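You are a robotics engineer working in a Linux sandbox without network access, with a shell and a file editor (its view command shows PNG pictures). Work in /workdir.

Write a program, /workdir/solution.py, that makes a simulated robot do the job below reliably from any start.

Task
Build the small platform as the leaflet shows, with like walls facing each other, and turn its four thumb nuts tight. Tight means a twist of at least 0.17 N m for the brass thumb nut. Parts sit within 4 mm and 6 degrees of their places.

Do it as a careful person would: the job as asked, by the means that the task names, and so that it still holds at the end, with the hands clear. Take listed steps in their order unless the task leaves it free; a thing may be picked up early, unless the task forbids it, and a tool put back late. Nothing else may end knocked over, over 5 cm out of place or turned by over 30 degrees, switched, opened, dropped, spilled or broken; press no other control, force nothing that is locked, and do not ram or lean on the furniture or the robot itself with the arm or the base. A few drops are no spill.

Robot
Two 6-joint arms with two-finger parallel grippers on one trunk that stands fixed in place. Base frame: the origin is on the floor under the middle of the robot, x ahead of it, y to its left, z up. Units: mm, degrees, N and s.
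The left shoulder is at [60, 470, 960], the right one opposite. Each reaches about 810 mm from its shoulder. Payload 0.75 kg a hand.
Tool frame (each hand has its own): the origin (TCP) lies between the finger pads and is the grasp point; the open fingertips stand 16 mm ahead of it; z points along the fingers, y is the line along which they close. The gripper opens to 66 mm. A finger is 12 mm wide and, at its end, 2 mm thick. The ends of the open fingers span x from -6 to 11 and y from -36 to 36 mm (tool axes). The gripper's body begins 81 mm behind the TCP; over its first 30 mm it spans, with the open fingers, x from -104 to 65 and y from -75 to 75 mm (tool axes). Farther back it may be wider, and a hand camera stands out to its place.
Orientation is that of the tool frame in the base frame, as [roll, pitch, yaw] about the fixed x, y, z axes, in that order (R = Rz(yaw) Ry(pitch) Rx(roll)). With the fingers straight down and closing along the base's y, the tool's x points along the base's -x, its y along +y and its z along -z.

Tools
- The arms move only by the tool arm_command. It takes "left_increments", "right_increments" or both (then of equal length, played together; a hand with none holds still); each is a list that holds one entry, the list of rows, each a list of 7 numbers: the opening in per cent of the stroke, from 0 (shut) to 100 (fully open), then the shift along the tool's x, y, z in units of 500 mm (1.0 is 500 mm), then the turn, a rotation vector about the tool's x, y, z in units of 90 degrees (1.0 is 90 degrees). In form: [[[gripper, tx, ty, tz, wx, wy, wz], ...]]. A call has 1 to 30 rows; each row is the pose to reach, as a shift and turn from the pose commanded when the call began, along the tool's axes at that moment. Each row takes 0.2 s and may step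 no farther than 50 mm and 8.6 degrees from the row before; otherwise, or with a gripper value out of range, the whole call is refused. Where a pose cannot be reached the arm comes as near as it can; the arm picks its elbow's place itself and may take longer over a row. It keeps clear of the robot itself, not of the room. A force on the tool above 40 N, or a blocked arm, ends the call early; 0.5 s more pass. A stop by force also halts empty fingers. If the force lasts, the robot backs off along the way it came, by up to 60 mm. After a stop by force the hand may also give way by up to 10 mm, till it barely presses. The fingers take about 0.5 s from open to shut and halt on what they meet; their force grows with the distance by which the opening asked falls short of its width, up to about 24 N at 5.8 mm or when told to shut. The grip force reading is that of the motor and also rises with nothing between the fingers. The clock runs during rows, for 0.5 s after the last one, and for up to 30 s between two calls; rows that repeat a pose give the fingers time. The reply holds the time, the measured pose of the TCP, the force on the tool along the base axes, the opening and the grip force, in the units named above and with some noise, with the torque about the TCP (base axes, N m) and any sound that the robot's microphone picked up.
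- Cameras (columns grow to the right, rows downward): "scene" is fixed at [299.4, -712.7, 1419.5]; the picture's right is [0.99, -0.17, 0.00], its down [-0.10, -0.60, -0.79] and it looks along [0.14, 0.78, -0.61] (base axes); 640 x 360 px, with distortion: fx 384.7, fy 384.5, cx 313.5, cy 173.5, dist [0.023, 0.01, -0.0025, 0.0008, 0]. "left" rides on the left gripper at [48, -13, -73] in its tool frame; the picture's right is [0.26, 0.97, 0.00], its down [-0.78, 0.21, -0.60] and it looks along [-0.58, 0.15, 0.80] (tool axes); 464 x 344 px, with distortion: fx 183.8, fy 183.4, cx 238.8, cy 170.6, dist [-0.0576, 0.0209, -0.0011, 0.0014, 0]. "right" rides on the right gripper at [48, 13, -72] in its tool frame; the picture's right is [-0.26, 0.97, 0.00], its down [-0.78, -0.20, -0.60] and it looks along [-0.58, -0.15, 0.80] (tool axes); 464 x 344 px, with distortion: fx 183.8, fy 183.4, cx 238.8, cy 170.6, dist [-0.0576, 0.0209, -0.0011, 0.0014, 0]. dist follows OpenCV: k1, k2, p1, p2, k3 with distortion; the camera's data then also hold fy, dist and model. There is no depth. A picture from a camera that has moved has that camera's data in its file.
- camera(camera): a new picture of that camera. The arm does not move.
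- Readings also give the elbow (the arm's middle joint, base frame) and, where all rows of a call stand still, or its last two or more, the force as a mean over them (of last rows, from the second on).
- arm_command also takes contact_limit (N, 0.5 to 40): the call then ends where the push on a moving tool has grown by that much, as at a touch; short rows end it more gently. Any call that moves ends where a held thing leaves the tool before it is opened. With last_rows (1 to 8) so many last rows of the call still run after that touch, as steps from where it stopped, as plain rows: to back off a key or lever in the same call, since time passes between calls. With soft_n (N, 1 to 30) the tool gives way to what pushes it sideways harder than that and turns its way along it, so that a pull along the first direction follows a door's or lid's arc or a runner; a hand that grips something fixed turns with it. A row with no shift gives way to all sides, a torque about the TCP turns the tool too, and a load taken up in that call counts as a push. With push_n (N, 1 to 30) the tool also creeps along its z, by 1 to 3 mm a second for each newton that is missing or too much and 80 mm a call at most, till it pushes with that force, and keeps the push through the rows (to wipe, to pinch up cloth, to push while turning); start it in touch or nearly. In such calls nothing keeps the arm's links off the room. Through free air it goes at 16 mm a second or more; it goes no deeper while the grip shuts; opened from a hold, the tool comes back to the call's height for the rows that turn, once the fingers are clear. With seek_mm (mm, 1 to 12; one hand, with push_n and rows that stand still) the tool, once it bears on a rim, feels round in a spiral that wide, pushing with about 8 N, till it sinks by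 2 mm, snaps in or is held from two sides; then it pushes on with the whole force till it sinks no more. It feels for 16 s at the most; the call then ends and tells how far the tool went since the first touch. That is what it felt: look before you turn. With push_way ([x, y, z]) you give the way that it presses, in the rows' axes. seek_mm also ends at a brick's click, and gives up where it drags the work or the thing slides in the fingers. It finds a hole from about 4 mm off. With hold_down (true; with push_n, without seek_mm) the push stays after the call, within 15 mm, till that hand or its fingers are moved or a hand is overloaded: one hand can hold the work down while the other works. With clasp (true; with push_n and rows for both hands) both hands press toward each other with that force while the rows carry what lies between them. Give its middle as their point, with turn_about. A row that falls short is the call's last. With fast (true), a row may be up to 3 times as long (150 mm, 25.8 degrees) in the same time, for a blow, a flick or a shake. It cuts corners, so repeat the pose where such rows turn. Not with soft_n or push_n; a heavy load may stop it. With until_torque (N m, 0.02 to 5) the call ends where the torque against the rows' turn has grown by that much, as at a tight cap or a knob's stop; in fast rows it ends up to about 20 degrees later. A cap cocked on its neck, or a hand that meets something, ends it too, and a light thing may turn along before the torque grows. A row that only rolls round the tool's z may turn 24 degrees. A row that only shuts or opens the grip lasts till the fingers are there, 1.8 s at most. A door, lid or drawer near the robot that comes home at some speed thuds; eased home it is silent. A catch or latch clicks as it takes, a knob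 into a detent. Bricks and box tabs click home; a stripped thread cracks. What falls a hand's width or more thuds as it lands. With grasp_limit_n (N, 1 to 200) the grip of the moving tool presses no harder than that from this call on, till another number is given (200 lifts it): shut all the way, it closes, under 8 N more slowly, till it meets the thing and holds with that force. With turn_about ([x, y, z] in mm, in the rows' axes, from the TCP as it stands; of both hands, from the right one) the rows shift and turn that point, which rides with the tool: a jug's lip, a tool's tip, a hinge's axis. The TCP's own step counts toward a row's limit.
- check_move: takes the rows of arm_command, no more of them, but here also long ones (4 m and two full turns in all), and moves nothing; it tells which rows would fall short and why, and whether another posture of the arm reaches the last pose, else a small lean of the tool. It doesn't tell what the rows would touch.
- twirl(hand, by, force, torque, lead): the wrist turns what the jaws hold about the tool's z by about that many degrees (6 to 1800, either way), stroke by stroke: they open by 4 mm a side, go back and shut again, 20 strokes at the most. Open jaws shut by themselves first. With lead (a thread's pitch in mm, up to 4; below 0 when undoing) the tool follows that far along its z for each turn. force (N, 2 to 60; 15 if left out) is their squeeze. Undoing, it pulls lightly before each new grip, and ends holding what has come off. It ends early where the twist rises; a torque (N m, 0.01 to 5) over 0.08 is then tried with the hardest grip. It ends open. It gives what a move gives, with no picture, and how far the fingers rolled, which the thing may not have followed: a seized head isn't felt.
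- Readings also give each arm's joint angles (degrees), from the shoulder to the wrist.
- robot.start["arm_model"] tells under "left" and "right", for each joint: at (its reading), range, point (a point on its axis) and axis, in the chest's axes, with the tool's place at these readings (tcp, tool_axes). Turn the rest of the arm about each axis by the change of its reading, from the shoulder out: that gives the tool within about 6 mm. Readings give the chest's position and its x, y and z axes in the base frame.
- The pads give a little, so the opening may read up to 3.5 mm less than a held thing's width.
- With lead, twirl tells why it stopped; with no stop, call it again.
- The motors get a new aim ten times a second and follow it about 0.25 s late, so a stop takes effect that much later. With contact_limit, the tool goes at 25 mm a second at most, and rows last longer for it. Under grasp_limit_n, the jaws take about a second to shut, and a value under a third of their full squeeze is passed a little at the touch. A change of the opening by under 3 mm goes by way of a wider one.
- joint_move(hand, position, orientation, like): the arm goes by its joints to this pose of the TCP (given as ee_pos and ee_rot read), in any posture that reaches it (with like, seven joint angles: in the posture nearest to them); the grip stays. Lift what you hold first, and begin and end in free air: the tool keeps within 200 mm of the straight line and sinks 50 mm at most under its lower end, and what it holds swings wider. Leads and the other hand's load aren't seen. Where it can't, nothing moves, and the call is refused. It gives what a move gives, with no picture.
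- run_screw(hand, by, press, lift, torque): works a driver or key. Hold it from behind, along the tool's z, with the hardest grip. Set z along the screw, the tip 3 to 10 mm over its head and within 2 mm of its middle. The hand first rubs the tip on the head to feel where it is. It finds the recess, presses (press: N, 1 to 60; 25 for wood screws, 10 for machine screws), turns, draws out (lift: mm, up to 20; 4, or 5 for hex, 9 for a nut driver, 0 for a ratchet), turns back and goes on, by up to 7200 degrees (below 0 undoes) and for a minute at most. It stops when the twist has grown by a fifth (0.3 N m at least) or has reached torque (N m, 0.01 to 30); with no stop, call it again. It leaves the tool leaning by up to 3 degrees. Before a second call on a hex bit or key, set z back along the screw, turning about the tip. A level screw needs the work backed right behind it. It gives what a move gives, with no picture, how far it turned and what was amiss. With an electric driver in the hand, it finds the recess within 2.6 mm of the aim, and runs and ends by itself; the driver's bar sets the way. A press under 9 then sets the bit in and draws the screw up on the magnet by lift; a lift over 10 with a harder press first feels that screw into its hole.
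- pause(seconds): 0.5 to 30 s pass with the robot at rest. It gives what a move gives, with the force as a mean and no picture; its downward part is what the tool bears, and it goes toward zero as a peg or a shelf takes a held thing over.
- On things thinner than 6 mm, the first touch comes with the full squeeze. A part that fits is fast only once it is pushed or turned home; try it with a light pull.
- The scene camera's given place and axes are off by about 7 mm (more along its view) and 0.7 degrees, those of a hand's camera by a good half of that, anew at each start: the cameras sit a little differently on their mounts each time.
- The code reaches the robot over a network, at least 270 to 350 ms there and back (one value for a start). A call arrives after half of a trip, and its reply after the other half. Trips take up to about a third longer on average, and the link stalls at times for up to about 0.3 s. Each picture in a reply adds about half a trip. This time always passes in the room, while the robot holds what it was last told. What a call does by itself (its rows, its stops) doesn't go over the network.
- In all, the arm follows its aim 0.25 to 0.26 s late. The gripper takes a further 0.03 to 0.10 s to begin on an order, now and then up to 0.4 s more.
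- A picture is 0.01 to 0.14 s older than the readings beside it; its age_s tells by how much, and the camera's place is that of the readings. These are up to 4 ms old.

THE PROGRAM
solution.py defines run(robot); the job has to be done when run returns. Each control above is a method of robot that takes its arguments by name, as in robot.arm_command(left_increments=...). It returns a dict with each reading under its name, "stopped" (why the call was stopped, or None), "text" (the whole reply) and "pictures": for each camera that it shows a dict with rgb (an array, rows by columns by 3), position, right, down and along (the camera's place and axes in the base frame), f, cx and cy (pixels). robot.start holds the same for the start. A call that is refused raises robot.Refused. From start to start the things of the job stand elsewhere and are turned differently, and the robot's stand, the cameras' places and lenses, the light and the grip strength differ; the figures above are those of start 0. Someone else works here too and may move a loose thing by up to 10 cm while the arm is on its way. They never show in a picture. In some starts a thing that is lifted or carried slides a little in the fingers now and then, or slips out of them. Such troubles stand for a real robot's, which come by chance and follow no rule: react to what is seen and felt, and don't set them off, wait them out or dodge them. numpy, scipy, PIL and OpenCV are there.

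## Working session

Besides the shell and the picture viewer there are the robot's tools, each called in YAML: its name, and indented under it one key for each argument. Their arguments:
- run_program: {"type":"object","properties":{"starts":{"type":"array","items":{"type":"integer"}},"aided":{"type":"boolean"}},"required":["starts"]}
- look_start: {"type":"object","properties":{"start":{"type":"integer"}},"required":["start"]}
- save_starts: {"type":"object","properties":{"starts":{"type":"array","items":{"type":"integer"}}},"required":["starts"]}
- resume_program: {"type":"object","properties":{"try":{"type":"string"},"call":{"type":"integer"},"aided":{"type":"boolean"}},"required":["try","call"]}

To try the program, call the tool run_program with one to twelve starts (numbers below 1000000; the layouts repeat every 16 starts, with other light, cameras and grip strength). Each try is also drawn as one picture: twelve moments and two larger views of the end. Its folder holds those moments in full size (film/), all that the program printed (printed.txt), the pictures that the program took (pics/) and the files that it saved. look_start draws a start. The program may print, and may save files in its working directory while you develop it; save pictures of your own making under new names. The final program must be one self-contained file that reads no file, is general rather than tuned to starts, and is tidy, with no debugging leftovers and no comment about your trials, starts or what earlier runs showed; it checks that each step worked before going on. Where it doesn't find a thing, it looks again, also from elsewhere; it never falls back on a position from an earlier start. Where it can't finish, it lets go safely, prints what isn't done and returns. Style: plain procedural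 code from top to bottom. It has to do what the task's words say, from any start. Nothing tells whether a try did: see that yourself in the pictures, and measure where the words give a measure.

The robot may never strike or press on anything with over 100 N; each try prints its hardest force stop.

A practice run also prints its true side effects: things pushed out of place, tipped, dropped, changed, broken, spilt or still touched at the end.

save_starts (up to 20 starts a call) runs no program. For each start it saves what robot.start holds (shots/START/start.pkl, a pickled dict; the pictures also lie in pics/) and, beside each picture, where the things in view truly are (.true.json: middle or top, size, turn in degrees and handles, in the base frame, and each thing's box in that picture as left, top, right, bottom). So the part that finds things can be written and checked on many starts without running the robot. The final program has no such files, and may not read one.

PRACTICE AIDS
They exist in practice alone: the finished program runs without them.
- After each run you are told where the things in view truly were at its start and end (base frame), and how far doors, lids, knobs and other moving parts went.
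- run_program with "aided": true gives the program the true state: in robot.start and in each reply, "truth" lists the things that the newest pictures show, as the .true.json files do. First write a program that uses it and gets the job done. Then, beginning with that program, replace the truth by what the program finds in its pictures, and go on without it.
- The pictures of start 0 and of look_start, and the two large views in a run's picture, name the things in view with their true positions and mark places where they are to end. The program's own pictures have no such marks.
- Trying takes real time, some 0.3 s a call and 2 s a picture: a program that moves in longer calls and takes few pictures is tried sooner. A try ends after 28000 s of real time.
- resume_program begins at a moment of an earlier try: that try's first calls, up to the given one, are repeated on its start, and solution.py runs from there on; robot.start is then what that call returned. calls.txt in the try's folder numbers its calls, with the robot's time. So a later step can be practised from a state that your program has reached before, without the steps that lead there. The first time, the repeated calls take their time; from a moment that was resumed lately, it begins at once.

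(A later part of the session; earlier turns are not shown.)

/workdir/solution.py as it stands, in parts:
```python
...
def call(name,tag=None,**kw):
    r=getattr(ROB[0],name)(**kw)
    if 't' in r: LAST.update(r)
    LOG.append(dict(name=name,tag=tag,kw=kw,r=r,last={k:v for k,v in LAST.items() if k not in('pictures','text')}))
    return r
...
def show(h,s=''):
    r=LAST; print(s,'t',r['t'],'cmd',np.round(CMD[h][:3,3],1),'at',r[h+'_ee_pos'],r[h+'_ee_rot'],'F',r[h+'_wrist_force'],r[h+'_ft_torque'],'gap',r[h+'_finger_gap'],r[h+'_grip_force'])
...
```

```bash
cd /workdir; grep -o '{"name": "\(leaflet\|plate rest\)"[^}]*}' shots/9/pics/*.true.json shots/1/pics/000_scene.true.json | cut -c1-220; mkdir -p src
cat > src/p1_geometry.py <<'E'
"""Builds the small platform: posts, white walls, black walls, top plate, thumb nuts.

The hand cameras find every part by fitting a model of its edges, and the same fits calibrate the
arms. The loose base is drawn to where the hands can work on it. Units: mm, radians, N.
"""
import cv2
import numpy as np
from scipy.optimize import least_squares
from scipy.spatial.transform import Rotation

DEG = np.pi / 180
X, Y, Z = np.eye(3)

# ---------------------------------------------------------------- the kit

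TABLE = 740.0
ROD_AT, ROD_TOP = 67.5, 129.0
BASE_TOP, POCKET_FLOOR = 14.0, 10.0
POST_TOP = POCKET_FLOOR + 100.0
PLATE_TOP = POST_TOP + 6.0
CORNERS = np.array([[1, 1, 0], [-1, 1, 0], [-1, -1, 0], [1, -1, 0]], float)
# Half length, half width and height. A thing's origin is the middle of its underside.
SIZE = {"base": (90, 90, BASE_TOP), "post": (12.5, 12.5, 100), "panel": (60, 2.4, 95), "plate": (80, 80, 6),
        "nut": (12, 12, 16), "rack": (50, 85, 30), "rod": (3, 3, ROD_TOP)}

# ---------------------------------------------------------------- the arms

SHOULDER = {"left": np.array([60.0, 470, 960]), "right": np.array([60.0, -470, 960])}
UPPER_ARM, FOREARM, HAND, ELBOW_BEND = 305.85, 300.0, 199.75, 11.23 * DEG
WRIST_REACH = 598.0
JOINT_LOW = np.array([-120, -60, 20, -100, 8, -166]) * DEG
JOINT_HIGH = np.array([120, 69, 165, 100, 118, 166]) * DEG
FINGERTIP, STROKE = 16.0, 66.2


class Trouble(Exception):
    """A step did not work out."""


# ---------------------------------------------------------------- poses

def turn(axis, angle):
    """Rotation matrix about a unit axis."""
    k = np.array([[0, -axis[2], axis[1]], [axis[2], 0, -axis[0]], [-axis[1], axis[0], 0]])
    return np.eye(3) + np.sin(angle) * k + (1 - np.cos(angle)) * k @ k


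def unit(v):
    return v / (np.linalg.norm(v, axis=-1, keepdims=True) + 1e-12)


def from_rotvec(v):
    return turn(unit(v), np.linalg.norm(v))


def to_rotvec(R):
    return Rotation.from_matrix(R[:3, :3]).as_rotvec()


def pose(R, p):
    T = np.eye(4)
    T[:3, :3], T[:3, 3] = R, p
    return T


def flat(x, y, yaw=0.0, z=TABLE):
    return pose(turn(Z, yaw), [x, y, z])


def inverse(T):
    return pose(T[:3, :3].T, -T[:3, 3] @ T[:3, :3])


def apply(T, points):
    return np.asarray(points) @ T[:3, :3].T + T[:3, 3]


def shifted(T, by):
    return pose(T[:3, :3], T[:3, 3] + by)


def twisted(T, twist, pivot=(0, 0, 0)):
    """T shifted by twist[:3] and turned by twist[3:] about a point given in its own frame."""
    R, point = from_rotvec(twist[3:]), apply(T, pivot)
    return pose(R, point + twist[:3] - R @ point) @ T


def yaw_of(T):
    return np.arctan2(T[1, 0], T[0, 0])


def lean_of(T):
    """Angle between a frame's z axis and the plumb line."""
    return np.arccos(min(1.0, abs(T[2, 2])))


def wrap(angle, period=2 * np.pi):
    return (angle + period / 2) % period - period / 2


# ---------------------------------------------------------------- kinematics

def forward(shoulder, q):
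    waist = turn(Z, q[0])
    elbow = shoulder + waist @ turn(Y, q[1] + ELBOW_BEND) @ Z * UPPER_ARM
    forearm = waist @ turn(Y, q[1] + q[2])
    R = forearm @ turn(Z, q[3]) @ turn(Y, q[4]) @ turn(Z, q[5])
    return pose(R, elbow + forearm[:, 2] * FOREARM + R[:, 2] * HAND)


def backward(shoulder, T):
    """Joint angles for a tool pose; out of reach, those of the stretched arm."""
    wrist = T[:3, 3] - T[:3, 2] * HAND - shoulder
    waist = np.arctan2(wrist[1], wrist[0])
    elbow = np.arccos(np.clip((wrist @ wrist - UPPER_ARM ** 2 - FOREARM ** 2) / (2 * UPPER_ARM * FOREARM), -1, 1))
    upper = (np.arctan2(np.hypot(wrist[0], wrist[1]), wrist[2])
             - np.arctan2(FOREARM * np.sin(elbow), UPPER_ARM + FOREARM * np.cos(elbow)))
    M = (turn(Z, waist) @ turn(Y, upper + elbow)).T @ T[:3, :3]
    return np.array([waist, upper - ELBOW_BEND, elbow + ELBOW_BEND, np.arctan2(M[1, 2], M[0, 2]),
                     np.arccos(np.clip(M[2, 2], -1, 1)), np.arctan2(M[2, 1], -M[2, 0])])


def tool_at(arm, q=None):
    """Where the tool truly is at these joint readings, or at the present ones."""
    return forward(arm["shoulder"], (arm["q"] if q is None else q) + arm["offsets"])


def joints_for(arm, T):
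    """The joint readings at which the tool truly is at T."""
    return backward(arm["shoulder"], T) - arm["offsets"]


def reachable(arm, T):
    q = joints_for(arm, T)
    return bool(np.all((q > JOINT_LOW) & (q < JOINT_HIGH)))


def pointing(heading, tilt=0.0, roll=0.0):
    """Tool axes with the fingers down, swung out by tilt towards heading; the camera is on the near side."""
    return turn(Z, heading) @ turn(Y, np.pi - tilt) @ turn(Z, roll)


def heading_to(arm, point):
    return np.arctan2(point[1] - arm["shoulder"][1], point[0] - arm["shoulder"][0])


def around_shoulder(arm, inward, radius, z, tilt=0.0, roll=0.0):
    """A tool pose given by its bearing from the shoulder, counted towards the other arm."""
    heading = inward * arm["side"]
    place = arm["shoulder"] * [1, 1, 0] + turn(Z, heading) @ X * radius + Z * z
    return pose(pointing(heading, tilt, roll), place)


E
cat > src/p2_motion.py <<'E'
# ---------------------------------------------------------------- moving a soft arm

# How far each joint's aim must lead before friction lets the joint follow.
FRICTION = np.array([0.27, 0.75, 0.5, 0.25, 0.25, 0.4]) * DEG
SHAKE = np.array([0.3, 0.95, -0.8, 0.4, 0.4, 0.5]) * DEG


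def new_arm(robot, name):
    side = 1 if name == "right" else -1
    axes = np.array([[-0.256 * side, 0.967, 0], [-0.7755, -0.2052 * side, -0.597], [-0.577, -0.1527 * side, 0.802]])
    arm = {"robot": robot, "name": name, "side": side, "shoulder": SHOULDER[name].copy(), "offsets": np.zeros(6),
           "mount": pose(Rotation.from_matrix(axes.T).as_matrix(), [48, 13 * side, -72]),
           "bias": np.zeros(6), "opening": STROKE, "held": None, "grip": None, "aim": None}
    take_readings(arm, robot.start)
    return arm


def take_readings(arm, reply):
    """Notes a reply's readings; the finer position reading polishes the joint angles."""
    name, side = arm["name"], arm["side"]
    q = np.delete(reply[name + "_joint angles"], 2) * [side, 1, 1, side, 1, side] * DEG
    place = forward(SHOULDER[name], q)[:3, 3]
    J = np.array([forward(SHOULDER[name], q + step)[:3, 3] - place for step in np.eye(6) * 0.01 * DEG]).T * 100
    arm["q"] = q + np.linalg.solve(J.T @ J + np.eye(6), J.T @ (reply[name + "_ee_pos"] - place)) * DEG
    arm["gap"] = reply[name + "_finger_gap"]
    arm["force"] = np.array(reply[name + "_wrist_force"])
    arm["torque"] = np.array(reply[name + "_ft_torque"])
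    if arm["held"]:
        arm["held"]["T"] = tool_at(arm) @ arm["grip"]


def aim_for(arm, q):
    """The aim under which the joints, sagging but without friction, would rest at q."""
    fore = np.sin(q[1] + q[2])
    outward = forward(arm["shoulder"], q)[:3, 2] @ turn(Z, q[0])[:, 0]
    sag = np.array([0, 0.9 * np.sin(q[1] + ELBOW_BEND) + 0.65 * fore, 0.58 * fore + 0.35 * outward, 0, 0, 0]) * DEG
    return q - sag + arm["bias"]


def relax(arm):
    """Aims the arm at where it is, which also makes its aim known again after a call that set its own."""
    arm["aim"] = aim_for(arm, arm["q"])
    T = forward(SHOULDER[arm["name"]], arm["aim"])
    like = np.insert(arm["aim"] * [arm["side"], 1, 1, arm["side"], 1, arm["side"]] / DEG, 2, 0)
    angles = Rotation.from_matrix(T[:3, :3]).as_euler("xyz", degrees=True)
    take_readings(arm, arm["robot"].joint_move(hand=arm["name"], position=T[:3, 3].tolist(),
                                               orientation=angles.tolist(), like=like.tolist()))


def send(arm, aims, **options):
    """Plays joint aims, one a row."""
    shoulder, percent = SHOULDER[arm["name"]], float(np.clip(100 * arm["opening"] / STROKE, 0, 100))
    for first in range(0, len(aims), 30):
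        chunk, back = aims[first:first + 30], inverse(forward(shoulder, arm["aim"]))
        steps = [back @ forward(shoulder, aim) for aim in chunk]
        rows = [[percent] + (step[:3, 3] / 500).tolist() + (to_rotvec(step) / (90 * DEG)).tolist() for step in steps]
        reply = arm["robot"].arm_command(**{arm["name"] + "_increments": [rows]}, **options)
        arm["aim"] = chunk[-1]
        take_readings(arm, reply)
        if reply["stopped"]:
            relax(arm)
            raise Trouble(f"the {arm['name']} arm was stopped: {reply['stopped']}")


def follow(arm, path):
    """Leads the joints along a path of readings, each aim ahead by the friction of the joints that move."""
    path = np.array([arm["q"]] + list(path))
    aims = []
    for k in range(1, len(path)):
        way = path[min(k + 1, len(path) - 1)] - path[max(k - 3, 0)]
        aims.append(aim_for(arm, path[k]) + FRICTION * np.clip(way / (0.12 * DEG), -1, 1))
    send(arm, in_short_rows(arm, aims) + aims[-1:])


def in_short_rows(arm, aims):
    """The aims, with more put in between wherever a step is longer than a row may be."""
    rows = [arm["aim"]]
    for aim in aims:
        last = rows[-1]
        step = inverse(forward(arm["shoulder"], last)) @ forward(arm["shoulder"], aim)
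        count = 1 + int(max(np.linalg.norm(step[:3, 3]) / 47, np.linalg.norm(to_rotvec(step)) / (8.3 * DEG)))
        rows += list(np.linspace(last, aim, count + 1)[1:])
    return rows[1:]


def line(arm, start, end, pace):
    """Joint path for a straight tool path, pace mm a row."""
    shift, rotvec = end[:3, 3] - start[:3, 3], to_rotvec(end[:3, :3] @ start[:3, :3].T)
    count = 1 + int(max(np.linalg.norm(shift) / pace, np.linalg.norm(rotvec) / (6 * DEG)))
    return [joints_for(arm, twisted(start, np.r_[shift, rotvec] * k / count)) for k in range(1, count + 1)]


def arc(arm, start, end):
    """Joint path straight between two postures, easing into its end."""
    probes = [tool_at(arm, q) for q in np.linspace(start, end, 9)]
    steps = [inverse(a) @ b for a, b in zip(probes, probes[1:])]
    count = 1 + int(8 * max(max(np.linalg.norm(s[:3, 3]) / 40, np.linalg.norm(to_rotvec(s)) / (7.5 * DEG))
                            for s in steps))
    return [start + (end - start) * k / count for k in list(range(1, count)) + [count - 0.3, count]]


def move(arm, T, pace=15.0):
    follow(arm, line(arm, tool_at(arm), T, pace))


def swing(arm, T):
    follow(arm, arc(arm, arm["q"], joints_for(arm, T)))


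def shake_in(arm, q):
    """A small fading wobble of the aim, which takes the friction's hold off the joints."""
    aim = aim_for(arm, q)
    wobble = [aim + SHAKE * size * (-1) ** k for k, size in enumerate(np.linspace(1.4, 0.5, 10))]
    send(arm, in_short_rows(arm, wobble + [aim]))
    arm["bias"] = np.clip(arm["bias"] + 0.5 * (q - arm["q"]), -1.5 * DEG, 1.5 * DEG)


def open_to(arm, gap, **options):
    arm["opening"] = gap
    send(arm, [aim_for(arm, arm["q"])] * 2, **options)


E
cat > src/p3_vision.py <<'E'
# ---------------------------------------------------------------- edge models
# A model is a table of edge points: place, direction, the normals of the two faces that meet there,
# and, for the outline of a round bar, its signed radius (the place is then on the axis).

def straight_edge(a, b, face1, face2, count, radius=0.0, trim=0.0):
    a, b = np.array(a, float), np.array(b, float)
    along = trim + (1 - 2 * trim) * (np.arange(count)[:, None] + 0.5) / count
    return np.hstack([a + along * (b - a), np.tile(np.r_[unit(b - a), face1, face2, radius], (count, 1))])


def round_bar(a, b, radius, count):
    return np.vstack([straight_edge(a, b, Z, Z, count, side * radius) for side in (1, -1)])


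def round_edge(centre, radius, count, face, outer=False):
    angles = np.arange(count) * 2 * np.pi / count
    out, faces = np.c_[np.cos(angles), np.sin(angles), np.zeros(count)], np.tile(face, (count, 1))
    return np.hstack([centre + radius * out, np.cross(Z, out), out if outer else faces, faces, np.zeros((count, 1))])


def square_edge(centre, half_x, half_y, counts, face, outer=False):
    corners = centre + CORNERS * [half_x, half_y, 0]
    return np.vstack([straight_edge(corners[k], corners[(k + 1) % 4], out if outer else face, face, counts[k % 2])
                      for k, out in enumerate([Y, -X, -Y, X])])


def block_edges(kind, counts):
    half_x, half_y, height = SIZE[kind]
    uprights = [straight_edge(c * [half_x, half_y, 0], c * [half_x, half_y, 0] + Z * height, c * X, c * Y, counts[2])
                for c in CORNERS]
    return np.vstack([square_edge(Z * height, half_x, half_y, counts, Z, True),
                      square_edge(Z * 0, half_x, half_y, counts, -Z, True)] + uprights)


def fourfold(parts):
    edges = np.vstack(parts)
    return np.vstack([np.hstack([(edges[:, :12].reshape(-1, 3) @ turn(Z, k * 90 * DEG).T).reshape(-1, 12),
                                 edges[:, 12:]]) for k in range(4)])


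def post_edges():
    half, slot, floor = 12.4, 3.5, 6.5
    side = [straight_edge([half, half, 0], [half, half, 100], X, Y, 16)]
    side += [straight_edge([half, s * slot, 0], [half, s * slot, 100], X, X, 8) for s in (1, -1)]
    for z, face in ((0, -Z), (100, Z)):
        side.append(straight_edge([floor, -slot, z], [floor, slot, z], face, face, 1))
        for s in (1, -1):
            side.append(straight_edge([half, s * slot, z], [half, s * half, z], X, face, 3, trim=0.1))
            side.append(straight_edge([half, s * slot, z], [floor, s * slot, z], face, face, 1))
    return np.vstack([fourfold(side), round_edge(Z * 100, 3.6, 8, Z), round_edge(Z * 0, 3.6, 8, -Z)])


def finger_edges(gap):
    edges = []
    for s in (1, -1):
        far_tip, near_tip, far_root, back_tip, back_root = (np.array(
            [[-1.96, 0, 15.9], [8.06, 0, 15.9], [-26.88, 6.98, -55], [8.06, 2.34, 15.9], [17.1, 20.6, -27.5]])
            + Y * gap / 2) * [1, s, 1]
        edges += [straight_edge(far_tip, far_root, -s * Y, -s * Y, 24, trim=0.03),
                  straight_edge(far_tip, near_tip, -s * Y, -s * Y, 4, trim=0.15),
                  straight_edge(back_tip, back_root, X, X, 16, trim=0.05)]
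    return np.vstack(edges)


ROD = np.array([ROD_AT, ROD_AT, 0])
EDGES = {
    "base": np.vstack([block_edges("base", (24, 24, 1)),
                       fourfold([square_edge(ROD + Z * BASE_TOP, 13.4, 13.4, (3, 3), Z),
                                 round_bar(ROD + Z * 16, ROD + Z * 110, 3, 14),
                                 round_bar(ROD + Z * 112, ROD + Z * 126, 3, 6)])]),
    "post": post_edges(),
    "panel": block_edges("panel", (24, 1, 16)),
    "plate": np.vstack([block_edges("plate", (24, 24, 1)), fourfold([round_edge(ROD + Z * 6, 4.3, 10, Z)])]
                       + [square_edge(np.array([x, 0, 6]), 12, 20, (5, 7), Z) for x in (26, -26)]),
    "nut": np.vstack([round_edge(Z * 16, 12.1, 24, Z, True), round_edge(Z * 0, 12.1, 24, -Z, True),
                      round_edge(Z * 16, 3.2, 10, Z), round_edge(Z * 0, 3.2, 10, -Z),
                      round_bar(Z * 0, Z * 16, 12.1, 4)]),
}
# A finger as two convex pieces, with y counted from its pad.
FINGER_PIECES = [
    np.array([[-2, 0, 16], [8, 0, 16], [-2, 2.4, 16], [8, 2.4, 16],
              [-23, 5.8, -43], [20.3, 5.8, -43], [-23, 27, -43], [20.3, 27, -43]]),
    np.array([[x, y, z] for x, z in ((-23, -42), (20, -40), (26, -45), (29, -52), (26, -62), (24, -85), (-24, -85),
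                                     (-28, -58)) for y in (6, 33)])]


def new_thing(kind, T, **more):
    return {"kind": kind, "T": T, "edges": EDGES.get(kind), "size": SIZE.get(kind), "seat": None, **more}


def middle_of(thing):
    return apply(thing["T"], Z * thing["size"][2] / 2)


def box_corners(thing):
    floor = CORNERS * thing["size"]
    return np.vstack([floor, floor + Z * thing["size"][2]])


# ---------------------------------------------------------------- pictures

def to_pixels(shot, points):
    """Pixels of points given in the camera's frame."""
    side = np.hypot(points[..., 0], points[..., 1])
    depth = np.maximum(points[..., 2], side / 3 + 1e-6)
    x, y = points[..., 0] / depth, points[..., 1] / depth
    k1, k2, p1, p2, k3 = shot["dist"]
    r = x * x + y * y
    gain = 1 + r * (k1 + r * (k2 + r * k3))
    bent = np.stack([x * gain + 2 * p1 * x * y + p2 * (r + 2 * x * x),
                     y * gain + p1 * (r + 2 * y * y) + 2 * p2 * x * y], -1)
    return bent * shot["focal"] + shot["centre"]


def project(shot, points):
    return to_pixels(shot, apply(inverse(shot["T"]), points))


def sample(image, pixels):
    """The image's values at the nearest pixels; beyond its border, the border's."""
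    cols = np.clip(np.rint(pixels[..., 0]), 0, image.shape[1] - 1).astype(np.intp)
    rows = np.clip(np.rint(pixels[..., 1]), 0, image.shape[0] - 1).astype(np.intp)
    return image[rows, cols]


def place_shot(shot):
    """Sets a picture's camera pose from its arm's calibration."""
    shot["tool"] = tool_at(shot["arm"], shot["q"])
    shot["T"] = shot["tool"] @ shot["arm"]["mount"]


def mask_fingers(shot):
    """Notes which pixels show the room and not the hand's own fingers."""
    free = np.zeros(shot["rgb"].shape[:2], np.uint8)
    free[1:-25, 1:-1] = 1
    for side in (1, -1):
        for piece in FINGER_PIECES:
            corners = apply(inverse(shot["arm"]["mount"]), (piece + Y * shot["gap"] / 2) * [1, side, 1])
            points = np.linspace(corners[:, None], corners[None], 12).reshape(-1, 3)
            pixels = to_pixels(shot, points[points[:, 2] > 0.5 * np.hypot(points[:, 0], points[:, 1])])
            if len(pixels) > 2:
                cv2.fillConvexPoly(free, cv2.convexHull(np.rint(pixels).astype(np.int32)), 0)
    shot["free"] = cv2.erode(free, np.ones((5, 5), np.uint8)) > 0


def new_shot(arm, picture):
    rgb = np.asarray(picture["rgb"])
    light = (rgb.astype(np.float32) / 128) ** 2.2  # blur is even in linear light, so edges are located there
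    channels = light @ np.array([[0.33, 1.5, 0], [0.34, -1.5, 1.5], [0.33, 0, -1.5]], np.float32)
    shot = {"arm": arm, "q": arm["q"].copy(), "gap": arm["gap"], "rgb": rgb, "dist": np.array(picture["dist"]),
            "focal": np.array([picture["f"], picture["fy"]]), "centre": np.array([picture["cx"], picture["cy"]]),
            "channels": cv2.GaussianBlur(channels, (0, 0), 0.6)}
    place_shot(shot)
    mask_fingers(shot)
    return shot


def take_shot(arm):
    return new_shot(arm, arm["robot"].camera(camera=arm["name"])["pictures"][arm["name"]])


# ---------------------------------------------------------------- fitting models to pictures

def hidden(eye, points, things):
    """Which points lie behind or inside one of the things, seen from the eye."""
    result = np.zeros(len(points), bool)
    for thing in things:
        R = thing["T"][:3, :3]
        half = np.array(thing["size"]) * ([0.75, 0.75, 0.5] if thing["kind"] == "nut" else [1, 1, 0.5]) - 0.7
        start, way = (eye - middle_of(thing)) @ R, (points - eye) @ R + 1e-9
        a, b = (-half - start) / way, (half - start) / way
        enter, leave = np.minimum(a, b).max(1), np.maximum(a, b).min(1)
        result |= (enter < leave) & (enter < 1) & (leave > 0)
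    return result


def seen_edges(shot, thing, others):
    """Places and directions, in the thing's frame, of its edge points that the picture should show."""
    edges, eye = thing["edges"], shot["T"][:3, 3]
    view, way, radius = apply(inverse(thing["T"]), eye) - edges[:, :3], edges[:, 3:6], edges[:, 12:]
    across = view - way * np.sum(view * way, 1, keepdims=True)
    near = np.minimum(abs(radius) / (np.linalg.norm(across, axis=1, keepdims=True) + 1e-6), 1)
    across, view = unit(across), unit(view)
    points = edges[:, :3] + radius * np.sqrt(1 - near ** 2) * np.cross(way, across) + abs(radius) * near * across
    facing = np.maximum(np.sum(view * edges[:, 6:9], 1), np.sum(view * edges[:, 9:12], 1))
    keep = np.where(radius[:, 0] != 0, near[:, 0] < 0.7, facing > 0.06)
    placed = apply(thing["T"], points)
    keep &= sample(shot["free"], project(shot, placed))
    if keep.any():
        keep[keep] = ~hidden(eye, placed[keep], others)
    return points[keep], way[keep]


def edges_across(shot, pixels, along, width):
    """Offsets and strengths of the picture's edges on short lines across the model's edges."""
    normals = along[:, ::-1] * [1, -1]
    offsets = np.arange(-int(5 * width) - 4, int(5 * width) + 5) * 0.5
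    lines = pixels[:, None] + offsets[None, :, None] * normals[:, None]
    profile = sum(cv2.remap(shot["channels"], (lines + k * along[:, None]).astype(np.float32), None,
                            cv2.INTER_CUBIC, borderMode=cv2.BORDER_REPLICATE) for k in (-1, 0, 1)) / 3
    slope = np.linalg.norm(profile[:, 2:] - profile[:, :-2], axis=2)
    before, here, after = slope[:, :-2], slope[:, 1:-1], slope[:, 2:]
    found = offsets[2:-2] + np.clip(0.25 * (after - before) / np.maximum(2 * here - before - after, 1e-6), -0.25, 0.25)
    contrast = here / (profile[:, 2:-2, 0] + 0.08)
    strength = contrast ** 2 / (contrast ** 2 + 0.1 ** 2) * np.sqrt(np.minimum(contrast / 0.5, 1))
    return normals, found, strength * ((here >= before) & (here > after))


def fit(pairs, place, spread, widths, others):
    """Adjusts parameters until the models' edges lie on the pictures' edges.

    pairs lists (shot, thing); place(x) sets their poses from the parameters, which are expected within
    spread of zero; widths are the search widths in pixels, round by round. Returns for each pair how many
    edge points found support and how many were in view.
    """
    def relative(u):
        place(u * spread)
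        return np.array([(inverse(shot["T"]) @ thing["T"])[:3].ravel() for shot, thing in pairs])

    u = np.zeros(len(spread))
    for width in widths:
        nudged = np.array([relative(u + step) for step in np.eye(len(u)) * 1e-3])
        now = relative(u)
        slopes, found, strength, owner = [], [], [], []
        for k, (shot, thing) in enumerate(pairs):
            points, ways = seen_edges(shot, thing, others)
            if not len(points):
                continue
            M = now[k].reshape(3, 4)
            seen = apply(M, points)
            pixels = to_pixels(shot, seen)
            along = unit(to_pixels(shot, seen + 0.1 * ways @ M[:, :3].T) - pixels)
            normals, offsets, strengths = edges_across(shot, pixels, along, width)
            pull = np.sum((to_pixels(shot, seen[:, None] + 0.01 * np.eye(3)) - pixels[:, None]) * normals[:, None], 2)
            lever = (pull[:, :, None] * np.c_[points, np.ones(len(points))][:, None]).reshape(-1, 12)
            slopes.append(lever @ (nudged[:, k] - now[k]).T * 1e5)
            found.append(offsets)
            strength.append(strengths)
            owner += [k] * len(points)
        if not owner:
            return np.zeros((len(pairs), 2))
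        J, found, strength, change = np.vstack(slopes), np.vstack(found), np.vstack(strength), np.zeros(len(u))
        for _ in range(6):
            weights = strength * np.exp(-0.5 * ((found - (J @ change)[:, None]) / width) ** 2)
            total = weights.sum(1)
            support = total / (total + 0.25)
            weighted = J.T * (support / (4 * width ** 2))
            change = np.linalg.solve(weighted @ J + np.eye(len(u)),
                                     weighted @ ((weights * found).sum(1) / (total + 1e-9)) - u)
        u += change
    place(u * spread)
    return np.c_[np.bincount(owner, support * 1.25, len(pairs)), np.bincount(owner, minlength=len(pairs))]


def share(tally):
    """The share of edge points with support; low where hardly any were in view."""
    return tally[:, 0].sum() / max(tally[:, 1].sum(), 20)


E
cat > dev/dbg.py <<'E'
# ---- dev hooks
import pickle, time, traceback, sys
np.set_printoptions(precision=2,suppress=True,linewidth=220)
class Spy:
    def __init__(s,robot):
        s.r=robot; s.start=robot.start; s.Refused=robot.Refused; s.n=0; s.t=robot.start.get('t',0); s.last={k:v for k,v in robot.start.items() if k not in('pictures','truth')}
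        s.f=open('log.pkl','wb'); s.txt=open('log.txt','w'); s.truth=robot.start.get('truth',[]); s.truths=[s.truth]; s.tag=None
    def __getattr__(s,name):
        def f(**kw):
            r=getattr(s.r,name)(**kw); s.n+=1
            if 't' in r: s.t=r['t']; s.last={k:v for k,v in r.items() if k not in('pictures','truth')}
            if name=='camera' and 'truth' in r: s.truth=r['truth']; s.truths.append(s.truth)
            if r.get('stopped'): log('STOPPED',name,r['stopped'])
            for l in r['text'].split('\n'):
                if not l.startswith(('left','right','chest','t:','taken')): log('TEXT',l)
            rr=dict(r); rr['pictures']={c:{k:v for k,v in p.items() if k!='rgb'} for c,p in r.get('pictures',{}).items()}
            pickle.dump(dict(n=s.n,name=name,kw=kw,r=rr,tag=s.tag),s.f); s.f.flush()
            return r
        return f
SPY=[]
def log(*a):
    if SPY: print('[%d %.0fs]'%(SPY[0].n,SPY[0].t),*a,file=SPY[0].txt,flush=True)
    else: print(*a)
def P(T): return '%s rv%s'%(T[:3,3].round(1),(to_rotvec(T)/DEG).round(1))
def draw(shot,things,others=None,sc=2,gam=.7):
    im=(255*(shot['rgb'][...,::-1]/255.)**gam).astype(np.uint8)
    im=cv2.resize(im,None,fx=sc,fy=sc,interpolation=cv2.INTER_CUBIC)
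    for c in cv2.findContours(shot['free'].astype(np.uint8),cv2.RETR_LIST,cv2.CHAIN_APPROX_SIMPLE)[0]: cv2.polylines(im,[(c*sc).astype(np.int32)],True,(255,100,0))
    for t in things:
        if t['edges'] is None: continue
        p,_=seen_edges(shot,t,things if others is None else others)
        for u in project(shot,apply(t['T'],p)): cv2.circle(im,tuple(int(x) for x in((u+.5)*sc-.5)*16),12 if sc>1.2 else 6,(0,255,0),-1,16,4)
    return im
def run(robot):
    SPY.append(Spy(robot)); t0=time.process_time()
    try: main(SPY[0])
    except Exception:
        log(traceback.format_exc()); print('CRASH',traceback.format_exc().strip().split('\n')[-1])
    log('END cpu %.0f'%(time.process_time()-t0))
E
cat > dev/x4.py <<'E'
def view_of(arm,point,z,tilt,roll,aside=0.):
    for more in np.arange(0,60,5)*DEG:
        R=pointing(heading_to(arm,point)+aside,tilt+more,roll)
        T=pose(R,point-R[:,2]*(z-point[2])/-R[2,2]-R[:,0]*10)
        if reachable(arm,shifted(T,Z*30)): return T
def main(robot):
    arms=[new_arm(robot,n) for n in('left','right')]
    for a in arms:
        relax(a); swing(a,around_shoulder(a,0,230,1050))
    robot.camera(camera='scene')
    for a in arms:
        robot.tag='finger'; swing(a,around_shoulder(a,20*DEG,400,1030))
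        for g in(STROKE,40):
            open_to(a,g); take_shot(a)
        a['opening']=0; robot.tag='survey'
        for az,r,t in[(-10,250,5),(25,270,5),(58,340,5),(58,490,22),(25,490,22),(-8,470,22)]:
            swing(a,around_shoulder(a,az*DEG,r,1060,t*DEG,15*DEG*a['side'])); take_shot(a)
        b=np.array([t for tr in robot.truths for t in tr if t['name']=='platform base'][0]['centre'])-[0,0,50]; robot.tag='view'
        for z,t,ro,aside in[(1000,10,-100,0),(940,0,-45,0),(960,30,0,35),(960,30,0,-35),(940,0,45,0),(1000,10,100,0)]:
            T=view_of(a,b,z,t*DEG,ro*DEG,aside*DEG)
            if T is None: log('no view',a['name'],z,t,ro,aside); continue
            log(P(T),joints_for(a,T)/DEG); swing(a,T); take_shot(a)
        swing(a,around_shoulder(a,0,230,1050))
E
cat src/p1* src/p2* src/p3* dev/dbg.py dev/x4.py > solution.py; python3 -c "
import solution as S,numpy as np,pickle
class R: start=pickle.load(open('shots/0/start.pkl','rb'))
for n in('left','right'):
    a=S.new_arm(R,n); print(a['q']/S.DEG); s=S.new_shot(a,R.start['pictures'][n]); print(s['free'].mean(),(S.around_shoulder(a,0,300,1000,0,15*S.DEG*a['side'])@a['mount'])[:3,0])
"
```

```text
shots/9/pics/000_left.true.json:{"name": "leaflet", "centre": [726.0, 55.0, 873.0], "size": [420.0, 193.0, 265.0], "yaw": -89.0, "tilt": 0, "foot_top_z": [740.0, 1005.0], "box": [19, 192, 242, 353]}
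shots/9/pics/000_right.true.json:{"name": "leaflet", "centre": [726.0, 55.0, 873.0], "size": [420.0, 193.0, 265.0], "yaw": -89.0, "tilt": 0, "foot_top_z": [740.0, 1005.0], "box": [286, 129, 490, 355]}
shots/9/pics/000_scene.true.json:{"name": "leaflet", "centre": [726.0, 55.0, 873.0], "size": [420.0, 193.0, 265.0], "yaw": -89.0, "tilt": 0, "foot_top_z": [740.0, 1005.0], "box": [13, -17, 243, 188]}
shots/1/pics/000_scene.true.json:{"name": "plate rest", "centre": [467.0, -384.0, 748.0], "size": [118.0, 120.0, 16.0], "yaw": -76.0, "tilt": 0, "foot_top_z": [740.0, 756.0], "box": [348, 100, 359, 103]}
[-50.2    7.32  80.86  -0.1   93.14 -50.  ]
0.6093875300721732 [-0.5   0.87  0.  ]
[60.74 18.77 62.47  0.22 99.89 60.2 ]
0.6181899057738572 [ 0.5   0.87 -0.  ]
```

```bash
cd /workdir; sed -i "s/t\*DEG,15\*DEG\*a\['side'\]/t*DEG,-15*DEG*a['side']/" dev/x4.py; cat src/p1* src/p2* src/p3* dev/dbg.py dev/x4.py > solution.py
```

```text
(no output)
```

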